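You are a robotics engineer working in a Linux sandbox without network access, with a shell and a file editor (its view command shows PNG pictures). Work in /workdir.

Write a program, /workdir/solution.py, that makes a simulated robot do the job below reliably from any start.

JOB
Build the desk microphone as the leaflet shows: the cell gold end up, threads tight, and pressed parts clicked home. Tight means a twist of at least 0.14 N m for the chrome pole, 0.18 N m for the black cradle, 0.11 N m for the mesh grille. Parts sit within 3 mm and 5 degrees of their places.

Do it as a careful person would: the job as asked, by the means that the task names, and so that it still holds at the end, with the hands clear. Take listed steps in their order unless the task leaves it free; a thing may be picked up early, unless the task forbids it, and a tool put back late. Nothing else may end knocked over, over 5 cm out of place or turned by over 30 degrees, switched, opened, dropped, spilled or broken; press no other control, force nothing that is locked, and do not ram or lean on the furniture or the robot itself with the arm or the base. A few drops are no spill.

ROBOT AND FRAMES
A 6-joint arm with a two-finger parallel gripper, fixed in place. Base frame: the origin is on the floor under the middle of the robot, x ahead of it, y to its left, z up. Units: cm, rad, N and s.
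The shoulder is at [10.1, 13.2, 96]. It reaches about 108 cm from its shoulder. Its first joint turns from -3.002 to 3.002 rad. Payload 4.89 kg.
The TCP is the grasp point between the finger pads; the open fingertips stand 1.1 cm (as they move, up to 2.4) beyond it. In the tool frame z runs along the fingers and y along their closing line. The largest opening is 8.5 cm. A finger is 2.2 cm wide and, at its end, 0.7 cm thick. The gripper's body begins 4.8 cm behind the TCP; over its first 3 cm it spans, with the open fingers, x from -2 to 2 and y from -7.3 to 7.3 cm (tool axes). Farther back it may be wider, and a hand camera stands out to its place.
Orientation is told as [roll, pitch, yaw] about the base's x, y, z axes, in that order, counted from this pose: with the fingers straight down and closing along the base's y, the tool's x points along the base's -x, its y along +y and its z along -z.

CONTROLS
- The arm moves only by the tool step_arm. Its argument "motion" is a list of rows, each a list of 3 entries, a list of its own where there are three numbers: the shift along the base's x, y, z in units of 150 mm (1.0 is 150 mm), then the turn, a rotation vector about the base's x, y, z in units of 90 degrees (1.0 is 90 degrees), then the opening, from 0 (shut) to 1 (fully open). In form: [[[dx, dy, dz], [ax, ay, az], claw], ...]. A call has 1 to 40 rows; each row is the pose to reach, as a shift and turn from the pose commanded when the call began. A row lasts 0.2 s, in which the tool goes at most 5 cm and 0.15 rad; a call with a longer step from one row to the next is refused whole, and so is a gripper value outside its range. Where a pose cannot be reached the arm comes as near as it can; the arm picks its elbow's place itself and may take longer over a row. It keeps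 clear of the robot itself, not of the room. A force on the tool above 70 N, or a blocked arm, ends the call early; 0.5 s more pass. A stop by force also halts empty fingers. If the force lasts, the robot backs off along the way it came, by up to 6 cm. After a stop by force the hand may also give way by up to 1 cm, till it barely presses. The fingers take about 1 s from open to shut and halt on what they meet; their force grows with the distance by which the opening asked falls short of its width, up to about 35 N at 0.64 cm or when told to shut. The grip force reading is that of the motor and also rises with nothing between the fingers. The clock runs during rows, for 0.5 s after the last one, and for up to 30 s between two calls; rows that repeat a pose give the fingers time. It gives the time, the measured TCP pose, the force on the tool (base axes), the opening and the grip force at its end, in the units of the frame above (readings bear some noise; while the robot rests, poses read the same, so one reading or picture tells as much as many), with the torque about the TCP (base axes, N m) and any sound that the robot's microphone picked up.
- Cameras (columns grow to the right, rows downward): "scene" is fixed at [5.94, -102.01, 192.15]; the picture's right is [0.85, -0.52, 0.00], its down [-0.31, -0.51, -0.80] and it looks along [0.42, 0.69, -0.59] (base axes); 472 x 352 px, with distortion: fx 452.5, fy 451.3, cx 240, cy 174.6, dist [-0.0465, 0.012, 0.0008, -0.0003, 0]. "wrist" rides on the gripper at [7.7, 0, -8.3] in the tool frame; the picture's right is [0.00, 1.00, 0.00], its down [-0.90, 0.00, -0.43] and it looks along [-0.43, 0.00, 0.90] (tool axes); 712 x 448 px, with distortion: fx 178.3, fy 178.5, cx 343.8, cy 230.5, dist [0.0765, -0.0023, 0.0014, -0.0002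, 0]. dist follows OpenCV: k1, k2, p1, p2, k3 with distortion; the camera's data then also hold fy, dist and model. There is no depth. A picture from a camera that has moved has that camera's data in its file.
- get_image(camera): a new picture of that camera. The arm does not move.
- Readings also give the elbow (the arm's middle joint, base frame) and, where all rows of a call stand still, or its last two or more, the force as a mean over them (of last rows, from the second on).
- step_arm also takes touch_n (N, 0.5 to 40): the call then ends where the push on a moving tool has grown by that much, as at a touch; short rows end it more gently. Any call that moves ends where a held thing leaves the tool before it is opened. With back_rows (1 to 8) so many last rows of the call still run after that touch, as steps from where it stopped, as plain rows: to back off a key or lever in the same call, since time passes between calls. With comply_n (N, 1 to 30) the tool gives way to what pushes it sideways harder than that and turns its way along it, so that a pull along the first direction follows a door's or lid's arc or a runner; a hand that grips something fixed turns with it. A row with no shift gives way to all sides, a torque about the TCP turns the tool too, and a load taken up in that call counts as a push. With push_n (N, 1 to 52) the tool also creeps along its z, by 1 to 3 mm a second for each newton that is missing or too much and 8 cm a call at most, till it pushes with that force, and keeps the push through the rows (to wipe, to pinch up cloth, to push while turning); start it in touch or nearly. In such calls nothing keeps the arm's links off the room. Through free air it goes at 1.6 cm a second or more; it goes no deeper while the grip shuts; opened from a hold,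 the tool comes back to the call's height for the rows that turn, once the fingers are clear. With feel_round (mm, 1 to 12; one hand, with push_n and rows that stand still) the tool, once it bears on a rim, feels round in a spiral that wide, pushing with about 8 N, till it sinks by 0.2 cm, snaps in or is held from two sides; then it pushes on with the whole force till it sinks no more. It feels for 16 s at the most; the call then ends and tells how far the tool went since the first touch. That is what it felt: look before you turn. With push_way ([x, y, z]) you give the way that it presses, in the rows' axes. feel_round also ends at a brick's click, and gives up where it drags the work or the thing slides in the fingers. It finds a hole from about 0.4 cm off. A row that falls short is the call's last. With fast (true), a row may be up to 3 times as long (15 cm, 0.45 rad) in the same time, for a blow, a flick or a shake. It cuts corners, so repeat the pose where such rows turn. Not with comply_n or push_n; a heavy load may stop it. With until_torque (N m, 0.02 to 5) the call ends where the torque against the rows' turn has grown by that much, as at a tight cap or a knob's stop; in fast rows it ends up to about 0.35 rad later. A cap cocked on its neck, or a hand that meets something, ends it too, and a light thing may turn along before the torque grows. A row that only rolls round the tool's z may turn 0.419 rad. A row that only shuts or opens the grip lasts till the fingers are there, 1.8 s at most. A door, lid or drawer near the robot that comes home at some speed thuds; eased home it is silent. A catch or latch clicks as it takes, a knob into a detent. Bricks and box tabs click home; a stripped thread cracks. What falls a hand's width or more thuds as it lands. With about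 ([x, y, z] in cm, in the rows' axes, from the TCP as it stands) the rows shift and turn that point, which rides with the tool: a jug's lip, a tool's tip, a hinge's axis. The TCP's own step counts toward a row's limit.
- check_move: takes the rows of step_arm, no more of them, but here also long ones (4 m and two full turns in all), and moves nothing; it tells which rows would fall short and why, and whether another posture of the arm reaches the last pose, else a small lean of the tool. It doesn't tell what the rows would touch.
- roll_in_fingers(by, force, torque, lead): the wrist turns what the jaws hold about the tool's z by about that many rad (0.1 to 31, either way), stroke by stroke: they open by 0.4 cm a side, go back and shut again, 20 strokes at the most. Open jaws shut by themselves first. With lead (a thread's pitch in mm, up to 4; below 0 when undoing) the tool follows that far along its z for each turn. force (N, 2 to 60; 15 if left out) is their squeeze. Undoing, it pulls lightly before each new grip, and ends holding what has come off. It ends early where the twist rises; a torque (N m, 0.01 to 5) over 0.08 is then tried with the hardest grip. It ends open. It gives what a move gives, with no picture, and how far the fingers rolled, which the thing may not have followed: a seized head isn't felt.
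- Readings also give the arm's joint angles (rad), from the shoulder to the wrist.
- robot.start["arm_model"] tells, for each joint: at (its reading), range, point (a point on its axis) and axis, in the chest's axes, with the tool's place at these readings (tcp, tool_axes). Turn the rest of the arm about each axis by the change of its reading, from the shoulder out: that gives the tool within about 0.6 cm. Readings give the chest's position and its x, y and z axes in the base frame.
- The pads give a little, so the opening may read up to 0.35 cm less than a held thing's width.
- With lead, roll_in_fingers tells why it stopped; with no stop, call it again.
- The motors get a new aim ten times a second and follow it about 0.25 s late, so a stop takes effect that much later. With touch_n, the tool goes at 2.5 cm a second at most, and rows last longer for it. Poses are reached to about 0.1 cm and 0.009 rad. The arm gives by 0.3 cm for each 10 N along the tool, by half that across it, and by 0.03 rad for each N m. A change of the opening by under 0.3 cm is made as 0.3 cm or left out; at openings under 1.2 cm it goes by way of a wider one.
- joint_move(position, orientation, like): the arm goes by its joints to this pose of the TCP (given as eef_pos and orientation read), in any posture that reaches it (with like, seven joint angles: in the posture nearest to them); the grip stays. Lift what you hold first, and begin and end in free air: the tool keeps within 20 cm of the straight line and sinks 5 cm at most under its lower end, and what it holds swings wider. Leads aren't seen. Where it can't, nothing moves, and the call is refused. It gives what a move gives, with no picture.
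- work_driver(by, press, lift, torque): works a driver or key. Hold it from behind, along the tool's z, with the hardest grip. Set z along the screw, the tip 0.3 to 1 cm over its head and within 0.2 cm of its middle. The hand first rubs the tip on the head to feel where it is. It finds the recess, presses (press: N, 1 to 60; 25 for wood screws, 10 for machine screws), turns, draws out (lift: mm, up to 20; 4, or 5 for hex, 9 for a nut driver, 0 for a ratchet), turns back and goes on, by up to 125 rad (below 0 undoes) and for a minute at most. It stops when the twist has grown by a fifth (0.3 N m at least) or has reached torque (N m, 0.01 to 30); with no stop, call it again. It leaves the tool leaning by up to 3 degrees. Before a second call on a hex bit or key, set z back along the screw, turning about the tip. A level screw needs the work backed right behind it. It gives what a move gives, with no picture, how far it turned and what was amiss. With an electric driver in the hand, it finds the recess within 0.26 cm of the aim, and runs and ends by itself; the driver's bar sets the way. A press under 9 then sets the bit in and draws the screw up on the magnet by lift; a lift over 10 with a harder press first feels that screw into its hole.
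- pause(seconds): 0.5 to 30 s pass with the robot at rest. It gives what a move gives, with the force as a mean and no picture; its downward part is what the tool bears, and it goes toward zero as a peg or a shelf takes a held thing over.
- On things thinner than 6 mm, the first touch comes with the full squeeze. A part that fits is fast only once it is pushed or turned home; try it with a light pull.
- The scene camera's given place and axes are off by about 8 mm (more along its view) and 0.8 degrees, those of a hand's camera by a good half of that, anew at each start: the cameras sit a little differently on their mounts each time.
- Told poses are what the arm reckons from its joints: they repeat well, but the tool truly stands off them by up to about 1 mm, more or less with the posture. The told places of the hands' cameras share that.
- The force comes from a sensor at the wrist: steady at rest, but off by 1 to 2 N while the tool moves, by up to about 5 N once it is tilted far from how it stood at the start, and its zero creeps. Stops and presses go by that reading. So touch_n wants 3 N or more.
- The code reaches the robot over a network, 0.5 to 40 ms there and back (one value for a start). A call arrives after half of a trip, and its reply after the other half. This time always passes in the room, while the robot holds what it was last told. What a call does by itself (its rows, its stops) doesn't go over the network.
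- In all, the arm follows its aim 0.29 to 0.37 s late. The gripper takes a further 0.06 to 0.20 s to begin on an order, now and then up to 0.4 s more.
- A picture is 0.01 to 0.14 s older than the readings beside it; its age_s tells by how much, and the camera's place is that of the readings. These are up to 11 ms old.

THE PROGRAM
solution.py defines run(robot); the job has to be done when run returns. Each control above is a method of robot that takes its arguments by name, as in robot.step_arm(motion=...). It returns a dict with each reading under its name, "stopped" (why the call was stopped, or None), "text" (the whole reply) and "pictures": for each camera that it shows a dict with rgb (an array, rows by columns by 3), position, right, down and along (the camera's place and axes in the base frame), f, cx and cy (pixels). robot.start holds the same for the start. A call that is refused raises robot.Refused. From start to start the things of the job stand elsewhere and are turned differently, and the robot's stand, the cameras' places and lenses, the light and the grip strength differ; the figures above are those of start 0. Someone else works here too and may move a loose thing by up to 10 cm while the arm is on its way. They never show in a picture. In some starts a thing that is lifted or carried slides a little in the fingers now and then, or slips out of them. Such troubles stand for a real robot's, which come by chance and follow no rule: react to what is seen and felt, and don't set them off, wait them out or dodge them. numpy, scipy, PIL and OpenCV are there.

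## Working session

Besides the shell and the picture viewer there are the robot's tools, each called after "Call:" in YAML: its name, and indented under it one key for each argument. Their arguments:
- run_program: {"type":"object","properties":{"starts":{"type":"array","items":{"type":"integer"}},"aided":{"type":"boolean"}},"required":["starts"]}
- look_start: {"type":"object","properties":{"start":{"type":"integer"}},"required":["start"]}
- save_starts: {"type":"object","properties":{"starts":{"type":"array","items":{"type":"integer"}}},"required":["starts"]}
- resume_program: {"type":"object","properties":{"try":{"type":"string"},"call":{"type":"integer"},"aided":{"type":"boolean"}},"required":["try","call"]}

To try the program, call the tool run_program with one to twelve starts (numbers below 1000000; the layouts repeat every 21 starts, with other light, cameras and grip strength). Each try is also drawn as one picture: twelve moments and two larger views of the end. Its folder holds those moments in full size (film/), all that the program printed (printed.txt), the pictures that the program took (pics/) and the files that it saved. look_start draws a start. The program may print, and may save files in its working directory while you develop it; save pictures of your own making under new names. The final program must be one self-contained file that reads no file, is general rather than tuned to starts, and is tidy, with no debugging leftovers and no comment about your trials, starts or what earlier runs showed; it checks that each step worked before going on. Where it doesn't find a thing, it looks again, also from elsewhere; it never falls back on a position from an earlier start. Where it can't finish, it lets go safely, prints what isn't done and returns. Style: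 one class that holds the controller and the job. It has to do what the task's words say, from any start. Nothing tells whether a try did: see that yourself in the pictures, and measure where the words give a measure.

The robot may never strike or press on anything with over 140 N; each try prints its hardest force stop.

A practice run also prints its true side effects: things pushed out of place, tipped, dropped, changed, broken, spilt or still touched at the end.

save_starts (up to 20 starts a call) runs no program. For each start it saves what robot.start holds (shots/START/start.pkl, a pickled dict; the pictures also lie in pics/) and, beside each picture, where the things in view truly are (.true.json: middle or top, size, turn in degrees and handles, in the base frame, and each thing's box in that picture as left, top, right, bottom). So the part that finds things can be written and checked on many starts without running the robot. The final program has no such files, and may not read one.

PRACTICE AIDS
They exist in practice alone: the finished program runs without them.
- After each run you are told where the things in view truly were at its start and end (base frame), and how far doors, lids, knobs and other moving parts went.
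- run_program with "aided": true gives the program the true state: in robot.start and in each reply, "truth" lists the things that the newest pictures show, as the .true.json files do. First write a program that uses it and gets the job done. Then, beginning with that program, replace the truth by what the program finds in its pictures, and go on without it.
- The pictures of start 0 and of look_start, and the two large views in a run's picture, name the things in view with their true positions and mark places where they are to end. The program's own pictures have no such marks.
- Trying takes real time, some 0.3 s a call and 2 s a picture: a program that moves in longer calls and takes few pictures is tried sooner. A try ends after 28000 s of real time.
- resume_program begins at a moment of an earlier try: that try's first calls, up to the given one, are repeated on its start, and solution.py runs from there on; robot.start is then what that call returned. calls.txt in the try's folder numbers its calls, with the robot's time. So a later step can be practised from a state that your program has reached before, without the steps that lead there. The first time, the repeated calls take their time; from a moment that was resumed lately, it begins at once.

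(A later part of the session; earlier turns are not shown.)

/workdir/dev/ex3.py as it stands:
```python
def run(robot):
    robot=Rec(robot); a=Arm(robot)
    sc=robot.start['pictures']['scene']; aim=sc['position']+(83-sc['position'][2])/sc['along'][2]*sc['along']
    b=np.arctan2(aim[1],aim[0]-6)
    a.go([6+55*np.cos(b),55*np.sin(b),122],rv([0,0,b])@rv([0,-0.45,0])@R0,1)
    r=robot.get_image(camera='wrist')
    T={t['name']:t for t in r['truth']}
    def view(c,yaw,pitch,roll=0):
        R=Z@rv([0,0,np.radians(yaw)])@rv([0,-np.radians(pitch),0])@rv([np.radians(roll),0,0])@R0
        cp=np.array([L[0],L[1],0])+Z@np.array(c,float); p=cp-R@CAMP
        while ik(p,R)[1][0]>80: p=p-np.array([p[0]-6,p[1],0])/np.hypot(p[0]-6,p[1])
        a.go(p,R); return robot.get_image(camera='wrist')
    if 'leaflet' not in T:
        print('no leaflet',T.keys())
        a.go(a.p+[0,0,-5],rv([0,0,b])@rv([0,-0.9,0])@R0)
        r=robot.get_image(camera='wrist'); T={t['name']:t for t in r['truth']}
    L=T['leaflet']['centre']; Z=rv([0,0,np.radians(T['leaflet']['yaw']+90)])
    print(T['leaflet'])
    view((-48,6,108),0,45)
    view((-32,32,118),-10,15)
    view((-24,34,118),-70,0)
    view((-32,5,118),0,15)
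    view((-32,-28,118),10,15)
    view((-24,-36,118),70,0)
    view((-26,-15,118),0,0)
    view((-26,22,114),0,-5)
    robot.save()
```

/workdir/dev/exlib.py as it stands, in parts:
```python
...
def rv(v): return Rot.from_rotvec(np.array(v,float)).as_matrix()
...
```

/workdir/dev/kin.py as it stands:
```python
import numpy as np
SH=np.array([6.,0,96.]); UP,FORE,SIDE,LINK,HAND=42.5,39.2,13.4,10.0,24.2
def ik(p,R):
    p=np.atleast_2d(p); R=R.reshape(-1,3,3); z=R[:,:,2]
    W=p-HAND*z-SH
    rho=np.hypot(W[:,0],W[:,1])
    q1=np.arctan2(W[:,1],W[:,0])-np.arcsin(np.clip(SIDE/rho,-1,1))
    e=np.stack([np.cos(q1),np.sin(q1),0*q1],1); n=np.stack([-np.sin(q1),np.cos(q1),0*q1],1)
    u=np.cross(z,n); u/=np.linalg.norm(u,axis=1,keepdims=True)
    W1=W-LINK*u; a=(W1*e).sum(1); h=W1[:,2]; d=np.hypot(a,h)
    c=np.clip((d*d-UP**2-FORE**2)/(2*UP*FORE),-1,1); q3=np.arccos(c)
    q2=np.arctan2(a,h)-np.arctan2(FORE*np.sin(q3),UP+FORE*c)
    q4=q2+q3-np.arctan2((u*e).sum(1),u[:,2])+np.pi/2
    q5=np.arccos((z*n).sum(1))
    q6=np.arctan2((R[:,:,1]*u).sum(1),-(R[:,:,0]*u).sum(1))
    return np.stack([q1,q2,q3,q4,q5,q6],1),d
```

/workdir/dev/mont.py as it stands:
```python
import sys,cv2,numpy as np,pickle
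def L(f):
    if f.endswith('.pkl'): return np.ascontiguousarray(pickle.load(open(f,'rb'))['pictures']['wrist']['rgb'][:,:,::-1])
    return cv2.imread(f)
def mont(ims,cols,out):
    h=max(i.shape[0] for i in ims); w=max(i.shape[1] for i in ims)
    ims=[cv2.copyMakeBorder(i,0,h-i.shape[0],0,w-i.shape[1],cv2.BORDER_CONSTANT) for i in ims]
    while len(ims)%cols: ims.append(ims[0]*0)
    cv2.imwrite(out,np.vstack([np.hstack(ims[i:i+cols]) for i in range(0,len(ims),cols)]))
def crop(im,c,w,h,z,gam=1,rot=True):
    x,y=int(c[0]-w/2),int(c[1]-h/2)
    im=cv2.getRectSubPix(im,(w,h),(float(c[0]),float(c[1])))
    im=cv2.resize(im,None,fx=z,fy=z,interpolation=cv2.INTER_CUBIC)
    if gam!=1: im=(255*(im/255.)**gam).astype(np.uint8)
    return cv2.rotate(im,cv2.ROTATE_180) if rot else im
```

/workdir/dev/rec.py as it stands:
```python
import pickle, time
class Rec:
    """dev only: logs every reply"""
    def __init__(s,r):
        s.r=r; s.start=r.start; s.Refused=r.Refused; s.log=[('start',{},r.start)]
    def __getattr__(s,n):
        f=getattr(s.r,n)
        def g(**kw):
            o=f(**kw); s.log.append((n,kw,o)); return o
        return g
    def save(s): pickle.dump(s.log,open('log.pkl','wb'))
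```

Call:
run_program:
  starts: [0,1,2,3,4,5,6,7,8,9,10,11]
  aided: true

```text
start 0: the program crashed; ended at 3 s after 4 calls; force stops 0; side effects: none; picture: runs/006_start0/film.png
truly, at the start (base frame, cm): round stand base middle [78.6, 12.9, 81.7], turned -103.0 degrees; red damping ring middle [70.6, -0.2, 80.4], turned 167.0 degrees; green cell middle [84.7, -0.9, 82.5], turned -77.0 degrees; chrome pole middle [89.2, -16.2, 81.1], turned 122.0 degrees; black cradle middle [81.7, 26.4, 82.1], turned 34.0 degrees; microphone barrel middle [85.1, 41.7, 81.9], turned -100.0 degrees; gold topped capsule middle [73.6, 25.5, 81.5], turned 141.0 degrees; mesh grille middle [74.4, 49.1, 82.1], turned 155.0 degrees; pop shield middle [76.3, -9.8, 92.1], turned 1.0 degrees; oak parts block middle [76.3, -4.6, 81.1], turned -89.0 degrees; pencil middle [97.3, -8.4, 88.9], turned -29.0 degrees
truly, at the end (base frame, cm): round stand base middle [78.6, 12.9, 81.7], turned -103.0 degrees; red damping ring middle [70.6, -0.2, 80.4], turned 167.0 degrees; green cell middle [84.7, -0.9, 82.5], turned -77.0 degrees; chrome pole middle [89.2, -16.2, 81.1], turned 122.0 degrees; black cradle middle [81.7, 26.4, 82.1], turned 34.0 degrees; microphone barrel middle [85.1, 41.7, 81.9], turned -100.0 degrees; gold topped capsule middle [73.6, 25.5, 81.5], turned 141.0 degrees; mesh grille middle [74.4, 49.1, 82.1], turned 155.0 degrees; pop shield middle [76.3, -9.8, 92.1], turned 1.0 degrees
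no leaflet dict_keys(['round stand base', 'red damping ring', 'green cell', 'chrome pole', 'black cradle', 'microphone barrel', 'gold topped capsule', 'mesh grille', 'pop shield'])
Traceback (most recent call last):
  File "solution.py", line 80, in run
    L=T['leaflet']['centre']; Z=rv([0,0,np.radians(T['leaflet']['yaw']+90)])
      ~^^^^^^^^^^^
KeyError: 'leaflet'

start 1: the program crashed; ended at 4 s after 4 calls; force stops 0; side effects: none; picture: runs/006_start1/film.png
truly, at the start (base frame, cm): round stand base middle [82.6, 10.0, 81.7], turned 174.0 degrees; red damping ring middle [80.4, -2.0, 80.4], turned 127.0 degrees; green cell middle [78.6, -23.9, 82.5], turned 30.0 degrees; chrome pole middle [91.9, -15.5, 81.1], turned -163.0 degrees; black cradle middle [88.0, 22.2, 82.1], turned -11.0 degrees; microphone barrel middle [85.9, 32.0, 81.9], turned -139.0 degrees; gold topped capsule middle [79.0, 21.7, 81.5], turned -94.0 degrees; mesh grille middle [79.2, 40.2, 82.1], turned -128.0 degrees; pop shield middle [82.8, -18.7, 92.1], turned 0.0 degrees
truly, at the end (base frame, cm): round stand base middle [82.6, 10.0, 81.7], turned 174.0 degrees; red damping ring middle [80.4, -2.0, 80.4], turned 127.0 degrees; green cell middle [78.6, -23.9, 82.5], turned 30.0 degrees; chrome pole middle [91.9, -15.5, 81.1], turned -163.0 degrees; black cradle middle [88.0, 22.2, 82.1], turned -11.0 degrees; microphone barrel middle [85.9, 32.0, 81.9], turned -139.0 degrees; gold topped capsule middle [79.0, 21.7, 81.5], turned -94.0 degrees; mesh grille middle [79.2, 40.2, 82.1], turned -128.0 degrees; pop shield middle [82.8, -18.7, 92.1], turned 0.0 degrees
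no leaflet dict_keys(['round stand base', 'red damping ring', 'green cell', 'chrome pole', 'black cradle', 'microphone barrel', 'gold topped capsule', 'mesh grille', 'pop shield'])
Traceback (most recent call last):
  File "solution.py", line 80, in run
    L=T['leaflet']['centre']; Z=rv([0,0,np.radians(T['leaflet']['yaw']+90)])
      ~^^^^^^^^^^^
KeyError: 'leaflet'

start 2: the program crashed; ended at 4 s after 4 calls; force stops 0; side effects: none; picture: runs/006_start2/film.png
truly, at the start (base frame, cm): round stand base middle [79.8, 6.3, 81.7], turned -87.0 degrees; red damping ring middle [91.4, -16.1, 80.4], turned 16.0 degrees; green cell middle [70.0, -18.6, 82.5], turned -65.0 degrees; chrome pole middle [91.0, -27.1, 81.1], turned -110.0 degrees; black cradle middle [84.1, 28.9, 82.1], turned 128.0 degrees; microphone barrel middle [74.7, 32.4, 81.9], turned 179.0 degrees; gold topped capsule middle [73.2, 24.1, 81.5], turned -44.0 degrees; mesh grille middle [84.0, 18.8, 82.1], turned -109.0 degrees; pop shield middle [76.6, -22.6, 92.1], turned 0.0 degrees
truly, at the end (base frame, cm): round stand base middle [79.8, 6.3, 81.7], turned -87.0 degrees; red damping ring middle [91.4, -16.1, 80.4], turned 16.0 degrees; green cell middle [70.0, -18.6, 82.5], turned -65.0 degrees; chrome pole middle [91.0, -27.1, 81.1], turned -110.0 degrees; black cradle middle [84.1, 28.9, 82.1], turned 128.0 degrees; microphone barrel middle [74.7, 32.4, 81.9], turned 179.0 degrees; gold topped capsule middle [73.2, 24.1, 81.5], turned -44.0 degrees; mesh grille middle [84.0, 18.8, 82.1], turned -109.0 degrees; pop shield middle [76.6, -22.6, 92.1], turned 0.0 degrees
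no leaflet dict_keys(['round stand base', 'red damping ring', 'green cell', 'chrome pole', 'black cradle', 'microphone barrel', 'gold topped capsule', 'mesh grille', 'pop shield'])
Traceback (most recent call last):
  File "solution.py", line 80, in run
    L=T['leaflet']['centre']; Z=rv([0,0,np.radians(T['leaflet']['yaw']+90)])
      ~^^^^^^^^^^^
KeyError: 'leaflet'

start 3: the program crashed; ended at 3 s after 4 calls; force stops 0; side effects: none; picture: runs/006_start3/film.png
truly, at the start (base frame, cm): round stand base middle [78.6, 15.8, 81.7], turned -97.0 degrees; red damping ring middle [88.4, -8.4, 80.4], turned 175.0 degrees; green cell middle [71.6, 2.9, 82.5], turned -18.0 degrees; chrome pole middle [82.6, 2.0, 81.1], turned 119.0 degrees; black cradle middle [74.5, 29.2, 82.1], turned 121.0 degrees; microphone barrel middle [79.4, 39.2, 81.9], turned 174.0 degrees; gold topped capsule middle [71.5, 37.0, 81.5], turned -89.0 degrees; mesh grille middle [82.0, 29.1, 82.1], turned 114.0 degrees; pop shield middle [78.5, -17.4, 92.1], turned 1.0 degrees
truly, at the end (base frame, cm): round stand base middle [78.6, 15.8, 81.7], turned -97.0 degrees; red damping ring middle [88.4, -8.4, 80.4], turned 175.0 degrees; green cell middle [71.6, 2.9, 82.5], turned -18.0 degrees; chrome pole middle [82.6, 2.0, 81.1], turned 119.0 degrees; black cradle middle [74.5, 29.2, 82.1], turned 121.0 degrees; microphone barrel middle [79.4, 39.2, 81.9], turned 174.0 degrees; gold topped capsule middle [71.5, 37.0, 81.5], turned -89.0 degrees; mesh grille middle [82.0, 29.1, 82.1], turned 114.0 degrees; pop shield middle [78.5, -17.4, 92.1], turned 1.0 degrees; oak parts block middle [78.4, -12.2, 81.1], turned -89.0 degrees
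no leaflet dict_keys(['round stand base', 'red damping ring', 'green cell', 'chrome pole', 'black cradle', 'microphone barrel', 'gold topped capsule', 'mesh grille', 'pop shield'])
Traceback (most recent call last):
  File "solution.py", line 80, in run
    L=T['leaflet']['centre']; Z=rv([0,0,np.radians(T['leaflet']['yaw']+90)])
      ~^^^^^^^^^^^
KeyError: 'leaflet'

start 4: the program crashed; ended at 3 s after 4 calls; force stops 0; side effects: none; picture: runs/006_start4/film.png
truly, at the start (base frame, cm): round stand base middle [84.7, 16.6, 81.7], turned -87.0 degrees; red damping ring middle [76.6, 2.8, 80.4], turned -116.0 degrees; green cell middle [82.9, 0.1, 82.5], turned 140.0 degrees; chrome pole middle [90.9, 3.2, 81.1], turned 102.0 degrees; black cradle middle [88.6, 33.4, 82.1], turned -5.0 degrees; microphone barrel middle [79.8, 28.8, 84.3], turned -71.0 degrees; gold topped capsule middle [82.6, 35.0, 81.5], turned 90.0 degrees; mesh grille middle [80.3, 43.2, 82.1], turned 114.0 degrees; pop shield middle [78.8, -16.2, 92.1], turned -1.0 degrees
truly, at the end (base frame, cm): round stand base middle [84.7, 16.6, 81.7], turned -87.0 degrees; red damping ring middle [76.6, 2.8, 80.4], turned -116.0 degrees; green cell middle [82.9, 0.1, 82.5], turned 140.0 degrees; chrome pole middle [90.9, 3.2, 81.1], turned 102.0 degrees; black cradle middle [88.6, 33.4, 82.1], turned -5.0 degrees; microphone barrel middle [79.8, 28.8, 84.3], turned -71.0 degrees; gold topped capsule middle [82.6, 35.0, 81.5], turned 90.0 degrees; mesh grille middle [80.3, 43.2, 82.1], turned 114.0 degrees; pop shield middle [78.8, -16.2, 92.1], turned -1.0 degrees; oak parts block middle [78.9, -11.0, 81.1], turned -91.0 degrees
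no leaflet dict_keys(['round stand base', 'red damping ring', 'green cell', 'chrome pole', 'black cradle', 'microphone barrel', 'gold topped capsule', 'mesh grille', 'pop shield'])
Traceback (most recent call last):
  File "solution.py", line 80, in run
    L=T['leaflet']['centre']; Z=rv([0,0,np.radians(T['leaflet']['yaw']+90)])
      ~^^^^^^^^^^^
KeyError: 'leaflet'

start 5: the program crashed; ended at 3 s after 4 calls; force stops 0; side effects: none; picture: runs/006_start5/film.png
truly, at the start (base frame, cm): round stand base middle [83.0, 17.3, 81.7], turned 11.0 degrees; red damping ring middle [88.3, 4.0, 80.4], turned -19.0 degrees; green cell middle [77.2, 5.1, 82.5], turned 178.0 degrees; chrome pole middle [74.6, -4.9, 81.1], turned 100.0 degrees; black cradle middle [78.9, 33.1, 82.1], turned -79.0 degrees; microphone barrel middle [86.2, 41.6, 81.9], turned 12.0 degrees; gold topped capsule middle [76.3, 40.7, 81.5], turned 143.0 degrees; mesh grille middle [88.2, 32.0, 82.1], turned 47.0 degrees; pop shield middle [81.6, -9.0, 92.1], turned 1.0 degrees
truly, at the end (base frame, cm): round stand base middle [83.0, 17.3, 81.7], turned 11.0 degrees; red damping ring middle [88.3, 4.0, 80.4], turned -19.0 degrees; green cell middle [77.2, 5.1, 82.5], turned 178.0 degrees; chrome pole middle [74.6, -4.9, 81.1], turned 100.0 degrees; black cradle middle [78.9, 33.1, 82.1], turned -79.0 degrees; microphone barrel middle [86.2, 41.6, 81.9], turned 12.0 degrees; gold topped capsule middle [76.3, 40.7, 81.5], turned 143.0 degrees; mesh grille middle [88.2, 32.0, 82.1], turned 47.0 degrees; pop shield middle [81.6, -9.0, 92.1], turned 1.0 degrees
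no leaflet dict_keys(['round stand base', 'red damping ring', 'green cell', 'chrome pole', 'black cradle', 'microphone barrel', 'gold topped capsule', 'mesh grille', 'pop shield'])
Traceback (most recent call last):
  File "solution.py", line 80, in run
    L=T['leaflet']['centre']; Z=rv([0,0,np.radians(T['leaflet']['yaw']+90)])
      ~^^^^^^^^^^^
KeyError: 'leaflet'

start 6: the program crashed; ended at 3 s after 4 calls; force stops 0; side effects: none; picture: runs/006_start6/film.png
truly, at the start (base frame, cm): round stand base middle [79.7, 20.7, 81.7], turned -95.0 degrees; red damping ring middle [88.0, -3.9, 80.4], turned -90.0 degrees; green cell middle [84.4, -12.4, 82.5], turned -136.0 degrees; chrome pole middle [73.1, 9.4, 81.1], turned 11.0 degrees; black cradle middle [85.6, 44.1, 82.1], turned 2.0 degrees; microphone barrel middle [77.5, 50.7, 81.9], turned 93.0 degrees; gold topped capsule middle [78.7, 42.6, 81.5], turned -80.0 degrees; mesh grille middle [82.3, 34.7, 82.1], turned 173.0 degrees; pop shield middle [78.7, -9.7, 92.1], turned 4.0 degrees
truly, at the end (base frame, cm): round stand base middle [79.7, 20.7, 81.7], turned -95.0 degrees; red damping ring middle [88.0, -3.9, 80.4], turned -90.0 degrees; green cell middle [84.4, -12.4, 82.5], turned -136.0 degrees; chrome pole middle [73.1, 9.4, 81.1], turned 11.0 degrees; black cradle middle [85.6, 44.1, 82.1], turned 2.0 degrees; microphone barrel middle [77.5, 50.7, 81.9], turned 93.0 degrees; gold topped capsule middle [78.7, 42.6, 81.5], turned -80.0 degrees; mesh grille middle [82.3, 34.7, 82.1], turned 173.0 degrees; pop shield middle [78.7, -9.7, 92.1], turned 4.0 degrees
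no leaflet dict_keys(['round stand base', 'red damping ring', 'green cell', 'chrome pole', 'black cradle', 'microphone barrel', 'gold topped capsule', 'mesh grille', 'pop shield'])
Traceback (most recent call last):
  File "solution.py", line 80, in run
    L=T['leaflet']['centre']; Z=rv([0,0,np.radians(T['leaflet']['yaw']+90)])
      ~^^^^^^^^^^^
KeyError: 'leaflet'

start 7: the program crashed; ended at 4 s after 4 calls; force stops 0; side effects: none; picture: runs/006_start7/film.png
truly, at the start (base frame, cm): round stand base middle [88.0, 11.9, 81.7], turned -82.0 degrees; red damping ring middle [94.9, -24.3, 80.4], turned -153.0 degrees; green cell middle [91.3, -14.2, 82.5], turned 22.0 degrees; chrome pole middle [99.0, -11.3, 81.1], turned 28.0 degrees; black cradle middle [82.7, 25.0, 82.1], turned -175.0 degrees; microphone barrel middle [93.0, 37.1, 81.9], turned -167.0 degrees; gold topped capsule middle [83.8, 38.2, 81.5], turned 96.0 degrees; mesh grille middle [91.2, 28.6, 82.6], turned -86.0 degrees; pop shield middle [84.8, -15.6, 92.1], turned -7.0 degrees
truly, at the end (base frame, cm): round stand base middle [88.0, 11.9, 81.7], turned -82.0 degrees; red damping ring middle [94.9, -24.3, 80.4], turned -153.0 degrees; green cell middle [91.3, -14.2, 82.5], turned 22.0 degrees; chrome pole middle [99.0, -11.3, 81.1], turned 28.0 degrees; black cradle middle [82.7, 25.0, 82.1], turned -175.0 degrees; microphone barrel middle [93.0, 37.1, 81.9], turned -167.0 degrees; gold topped capsule middle [83.8, 38.2, 81.5], turned 96.0 degrees; mesh grille middle [91.2, 28.6, 82.6], turned -86.0 degrees; pop shield middle [84.8, -15.6, 92.1], turned -7.0 degrees
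no leaflet dict_keys(['round stand base', 'red damping ring', 'green cell', 'chrome pole', 'black cradle', 'microphone barrel', 'gold topped capsule', 'mesh grille', 'pop shield'])
Traceback (most recent call last):
  File "solution.py", line 80, in run
    L=T['leaflet']['centre']; Z=rv([0,0,np.radians(T['leaflet']['yaw']+90)])
      ~^^^^^^^^^^^
KeyError: 'leaflet'

start 8: the program crashed; ended at 3 s after 4 calls; force stops 0; side effects: none; picture: runs/006_start8/film.png
truly, at the start (base frame, cm): round stand base middle [79.6, 3.2, 81.7], turned -96.0 degrees; red damping ring middle [71.9, -12.5, 80.4], turned 172.0 degrees; green cell middle [87.2, -7.5, 82.5], turned 66.0 degrees; chrome pole middle [79.7, -10.5, 81.1], turned -162.0 degrees; black cradle middle [74.7, 23.3, 82.1], turned -37.0 degrees; microphone barrel middle [85.2, 29.2, 81.9], turned 106.0 degrees; gold topped capsule middle [85.4, 15.0, 81.5], turned -151.0 degrees; mesh grille middle [75.0, 35.5, 82.1], turned 148.0 degrees; pop shield middle [78.9, -28.1, 92.1], turned -5.0 degrees
truly, at the end (base frame, cm): round stand base middle [79.6, 3.2, 81.7], turned -96.0 degrees; red damping ring middle [71.9, -12.5, 80.4], turned 172.0 degrees; green cell middle [87.2, -7.5, 82.5], turned 66.0 degrees; chrome pole middle [79.7, -10.5, 81.1], turned -162.0 degrees; black cradle middle [74.7, 23.3, 82.1], turned -37.0 degrees; microphone barrel middle [85.2, 29.2, 81.9], turned 106.0 degrees; gold topped capsule middle [85.4, 15.0, 81.5], turned -151.0 degrees; mesh grille middle [75.0, 35.5, 82.1], turned 148.0 degrees; pop shield middle [78.9, -28.1, 92.1], turned -5.0 degrees; oak parts block middle [79.3, -22.9, 81.1], turned -95.0 degrees
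no leaflet dict_keys(['round stand base', 'red damping ring', 'green cell', 'chrome pole', 'black cradle', 'microphone barrel', 'gold topped capsule', 'mesh grille', 'pop shield'])
Traceback (most recent call last):
  File "solution.py", line 80, in run
    L=T['leaflet']['centre']; Z=rv([0,0,np.radians(T['leaflet']['yaw']+90)])
      ~^^^^^^^^^^^
KeyError: 'leaflet'

start 9: the program crashed; ended at 4 s after 4 calls; force stops 0; side effects: none; picture: runs/006_start9/film.png
truly, at the start (base frame, cm): round stand base middle [84.4, 10.0, 81.7], turned -99.0 degrees; red damping ring middle [92.1, -11.8, 80.4], turned 162.0 degrees; green cell middle [79.5, -18.9, 82.5], turned -125.0 degrees; chrome pole middle [78.9, -10.0, 81.1], turned -86.0 degrees; black cradle middle [81.9, 48.6, 82.1], turned -177.0 degrees; microphone barrel middle [86.0, 40.9, 81.9], turned -167.0 degrees; gold topped capsule middle [85.9, 22.6, 81.5], turned 178.0 degrees; mesh grille middle [87.0, 32.4, 82.1], turned -147.0 degrees; pop shield middle [84.8, -13.1, 92.1], turned -4.0 degrees
truly, at the end (base frame, cm): round stand base middle [84.4, 10.0, 81.7], turned -99.0 degrees; red damping ring middle [92.1, -11.8, 80.4], turned 162.0 degrees; green cell middle [79.5, -18.9, 82.5], turned -125.0 degrees; chrome pole middle [78.9, -10.0, 81.1], turned -86.0 degrees; black cradle middle [81.9, 48.6, 82.1], turned -177.0 degrees; microphone barrel middle [86.0, 40.9, 81.9], turned -167.0 degrees; gold topped capsule middle [85.9, 22.6, 81.5], turned 178.0 degrees; mesh grille middle [87.0, 32.4, 82.1], turned -147.0 degrees; pop shield middle [84.8, -13.1, 92.1], turned -4.0 degrees
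no leaflet dict_keys(['round stand base', 'red damping ring', 'green cell', 'chrome pole', 'black cradle', 'microphone barrel', 'gold topped capsule', 'mesh grille', 'pop shield'])
Traceback (most recent call last):
  File "solution.py", line 80, in run
    L=T['leaflet']['centre']; Z=rv([0,0,np.radians(T['leaflet']['yaw']+90)])
      ~^^^^^^^^^^^
KeyError: 'leaflet'

start 10: the program crashed; ended at 3 s after 4 calls; force stops 0; side effects: none; picture: runs/006_start10/film.png
truly, at the start (base frame, cm): round stand base middle [81.7, 15.3, 81.7], turned 67.0 degrees; red damping ring middle [94.5, -7.4, 80.4], turned -178.0 degrees; green cell middle [102.1, -19.1, 82.5], turned -146.0 degrees; chrome pole middle [75.4, -8.3, 81.1], turned -136.0 degrees; black cradle middle [76.2, -0.9, 82.1], turned 70.0 degrees; microphone barrel middle [80.1, 40.9, 81.9], turned -103.0 degrees; gold topped capsule middle [86.4, 38.7, 81.5], turned 11.0 degrees; mesh grille middle [88.0, 29.3, 82.1], turned 65.0 degrees; pop shield middle [83.0, -17.3, 92.1], turned -2.0 degrees
truly, at the end (base frame, cm): round stand base middle [81.7, 15.3, 81.7], turned 67.0 degrees; red damping ring middle [94.5, -7.4, 80.4], turned -178.0 degrees; green cell middle [102.1, -19.1, 82.5], turned -146.0 degrees; chrome pole middle [75.4, -8.3, 81.1], turned -136.0 degrees; black cradle middle [76.2, -0.9, 82.1], turned 70.0 degrees; microphone barrel middle [80.1, 40.9, 81.9], turned -103.0 degrees; gold topped capsule middle [86.4, 38.7, 81.5], turned 11.0 degrees; mesh grille middle [88.0, 29.3, 82.1], turned 65.0 degrees; pop shield middle [83.0, -17.3, 92.1], turned -2.0 degrees; oak parts block middle [83.2, -12.1, 81.1], turned -92.0 degrees
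no leaflet dict_keys(['round stand base', 'red damping ring', 'green cell', 'chrome pole', 'black cradle', 'microphone barrel', 'gold topped capsule', 'mesh grille', 'pop shield'])
Traceback (most recent call last):
  File "solution.py", line 80, in run
    L=T['leaflet']['centre']; Z=rv([0,0,np.radians(T['leaflet']['yaw']+90)])
      ~^^^^^^^^^^^
KeyError: 'leaflet'

start 11: the program crashed; ended at 4 s after 4 calls; force stops 0; side effects: none; picture: runs/006_start11/film.png
truly, at the start (base frame, cm): round stand base middle [78.2, 10.6, 81.7], turned 14.0 degrees; red damping ring middle [85.2, -10.0, 80.4], turned -109.0 degrees; green cell middle [78.9, -2.2, 82.5], turned -27.0 degrees; chrome pole middle [71.5, -9.9, 81.1], turned -50.0 degrees; black cradle middle [74.6, 24.2, 82.1], turned -74.0 degrees; microphone barrel middle [69.8, 41.4, 81.9], turned -31.0 degrees; gold topped capsule middle [73.3, 32.2, 81.5], turned -21.0 degrees; mesh grille middle [82.5, 32.7, 82.1], turned 97.0 degrees; pop shield middle [77.9, -17.7, 92.1], turned -1.0 degrees; oak parts block middle [78.0, -12.5, 81.1], turned -91.0 degrees
truly, at the end (base frame, cm): round stand base middle [78.2, 10.6, 81.7], turned 14.0 degrees; red damping ring middle [85.2, -10.0, 80.4], turned -109.0 degrees; green cell middle [78.9, -2.2, 82.5], turned -27.0 degrees; chrome pole middle [71.5, -9.9, 81.1], turned -50.0 degrees; black cradle middle [74.6, 24.2, 82.1], turned -74.0 degrees; microphone barrel middle [69.8, 41.4, 81.9], turned -31.0 degrees; gold topped capsule middle [73.3, 32.2, 81.5], turned -21.0 degrees; mesh grille middle [82.5, 32.7, 82.1], turned 97.0 degrees; pop shield middle [77.9, -17.7, 92.1], turned -1.0 degrees; oak parts block middle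 [78.0, -12.5, 81.1], turned -91.0 degrees
no leaflet dict_keys(['round stand base', 'red damping ring', 'green cell', 'chrome pole', 'black cradle', 'microphone barrel', 'gold topped capsule', 'mesh grille', 'pop shield'])
Traceback (most recent call last):
  File "solution.py", line 80, in run
    L=T['leaflet']['centre']; Z=rv([0,0,np.radians(T['leaflet']['yaw']+90)])
      ~^^^^^^^^^^^
KeyError: 'leaflet'
```

```bash
cd /workdir; python3 - <<'E'
import sys; sys.path.insert(0,'dev')
from mont import *
mont([cv2.rotate(cv2.imread(f'runs/006_start{s}/pics/002_wrist.png')[40:330,60:640],cv2.ROTATE_180) for s in range(12)],3,'pics/a.png')
E
```

```text
(no output)
```

View /workdir/pics/a.png

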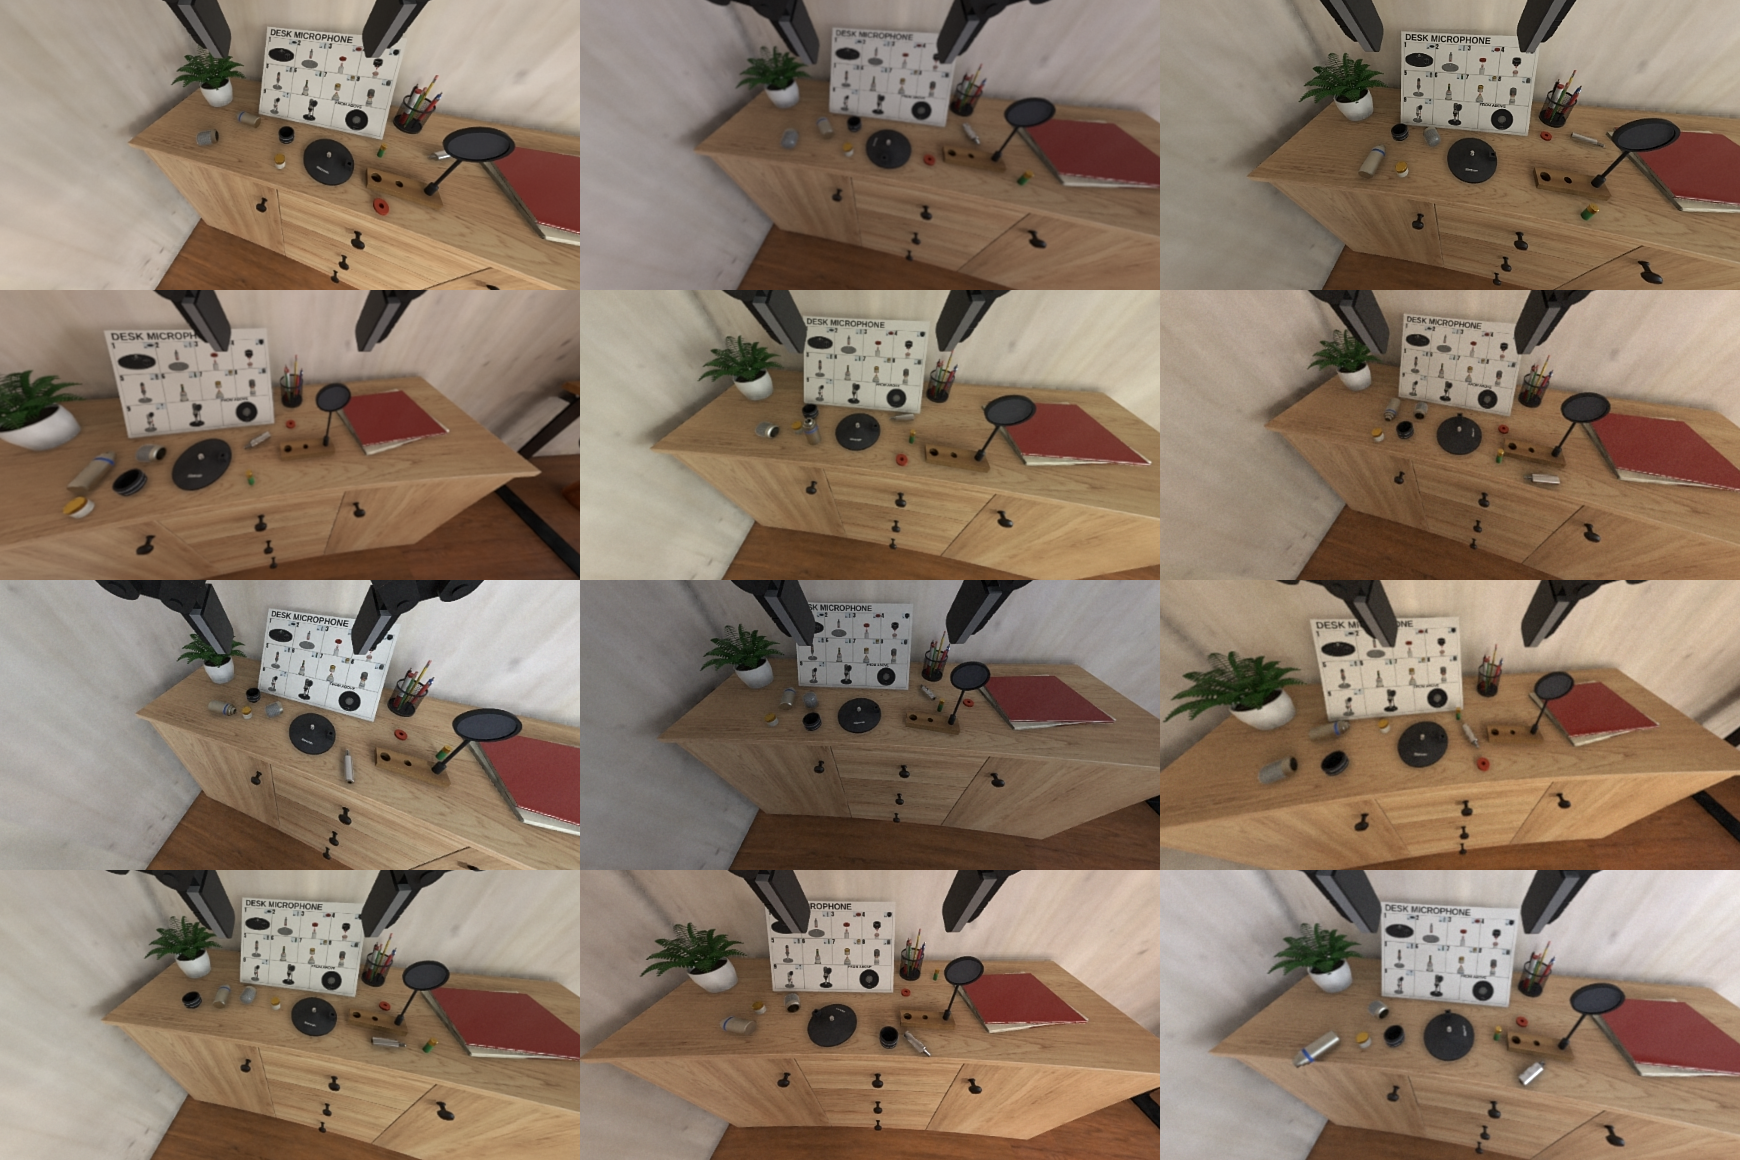

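```bash
cd /workdir; rm -rf runs/006_*; python3 - <<'E'
s=open('dev/ex3.py').read()
i=s.index("    if 'leaflet' not in T"); j=s.index("    view((-48")
s=s[:i]+"""    B=np.array(T['round stand base']['centre']); yaw=np.arctan2(B[1],B[0]-6)-np.radians(9)
    if abs(yaw)<0.2: yaw=0
    Z=rv([0,0,yaw]); L=B+Z@[20,0,0]
"""+s[j:]
open('dev/ex3.py','w').write(s)
E
cat dev/exlib.py dev/kin.py dev/rec.py dev/ex3.py > solution.py
```

```text
(no output)
```

Call:
run_program:
  starts: [17]
  aided: true

```text
start 17: the program ran to its end; ended at 20 s after 18 calls; force stops 0; side effects: none; picture: runs/007_start17/film.png
truly, at the start (base frame, cm): round stand base middle [47.6, 63.9, 81.7], turned -54.0 degrees; red damping ring middle [55.6, 46.9, 80.4], turned -125.0 degrees; green cell middle [72.8, 54.1, 82.5], turned 90.0 degrees; chrome pole middle [60.9, 37.2, 81.1], turned -91.0 degrees; black cradle middle [40.2, 75.3, 82.1], turned -28.0 degrees; microphone barrel middle [34.6, 83.4, 81.9], turned 9.0 degrees; gold topped capsule middle [28.4, 73.2, 81.5], turned 14.0 degrees; mesh grille middle [23.6, 82.7, 82.1], turned 87.0 degrees; pop shield middle [69.4, 46.7, 92.1], turned 61.0 degrees
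truly, at the end (base frame, cm): round stand base middle [47.6, 63.9, 81.7], turned -54.0 degrees; red damping ring middle [55.6, 46.9, 80.4], turned -125.0 degrees; green cell middle [72.8, 54.1, 82.5], turned 90.0 degrees; chrome pole middle [60.9, 37.2, 81.1], turned -91.0 degrees; black cradle middle [40.2, 75.3, 82.1], turned -28.0 degrees; microphone barrel middle [34.6, 83.4, 81.9], turned 9.0 degrees; gold topped capsule middle [28.4, 73.2, 81.5], turned 14.0 degrees; mesh grille middle [23.6, 82.7, 82.1], turned 87.0 degrees; pop shield middle [69.4, 46.7, 92.1], turned 61.0 degrees; fern middle [28.3, 103.2, 91.9], turned -45.0 degrees; leaflet middle [60.9, 79.3, 93.3], turned -45.0 degrees
```

```bash
cd /workdir; python3 - <<'E'
import sys,glob; sys.path.insert(0,'dev')
from mont import *
fs=sorted(glob.glob('runs/*_start17/pics/*_wrist.png'))[1:]
mont([cv2.rotate(cv2.imread(f)[0:340,40:660],cv2.ROTATE_180) for f in fs],3,'pics/a.png')
E
```

```text
(no output)
```

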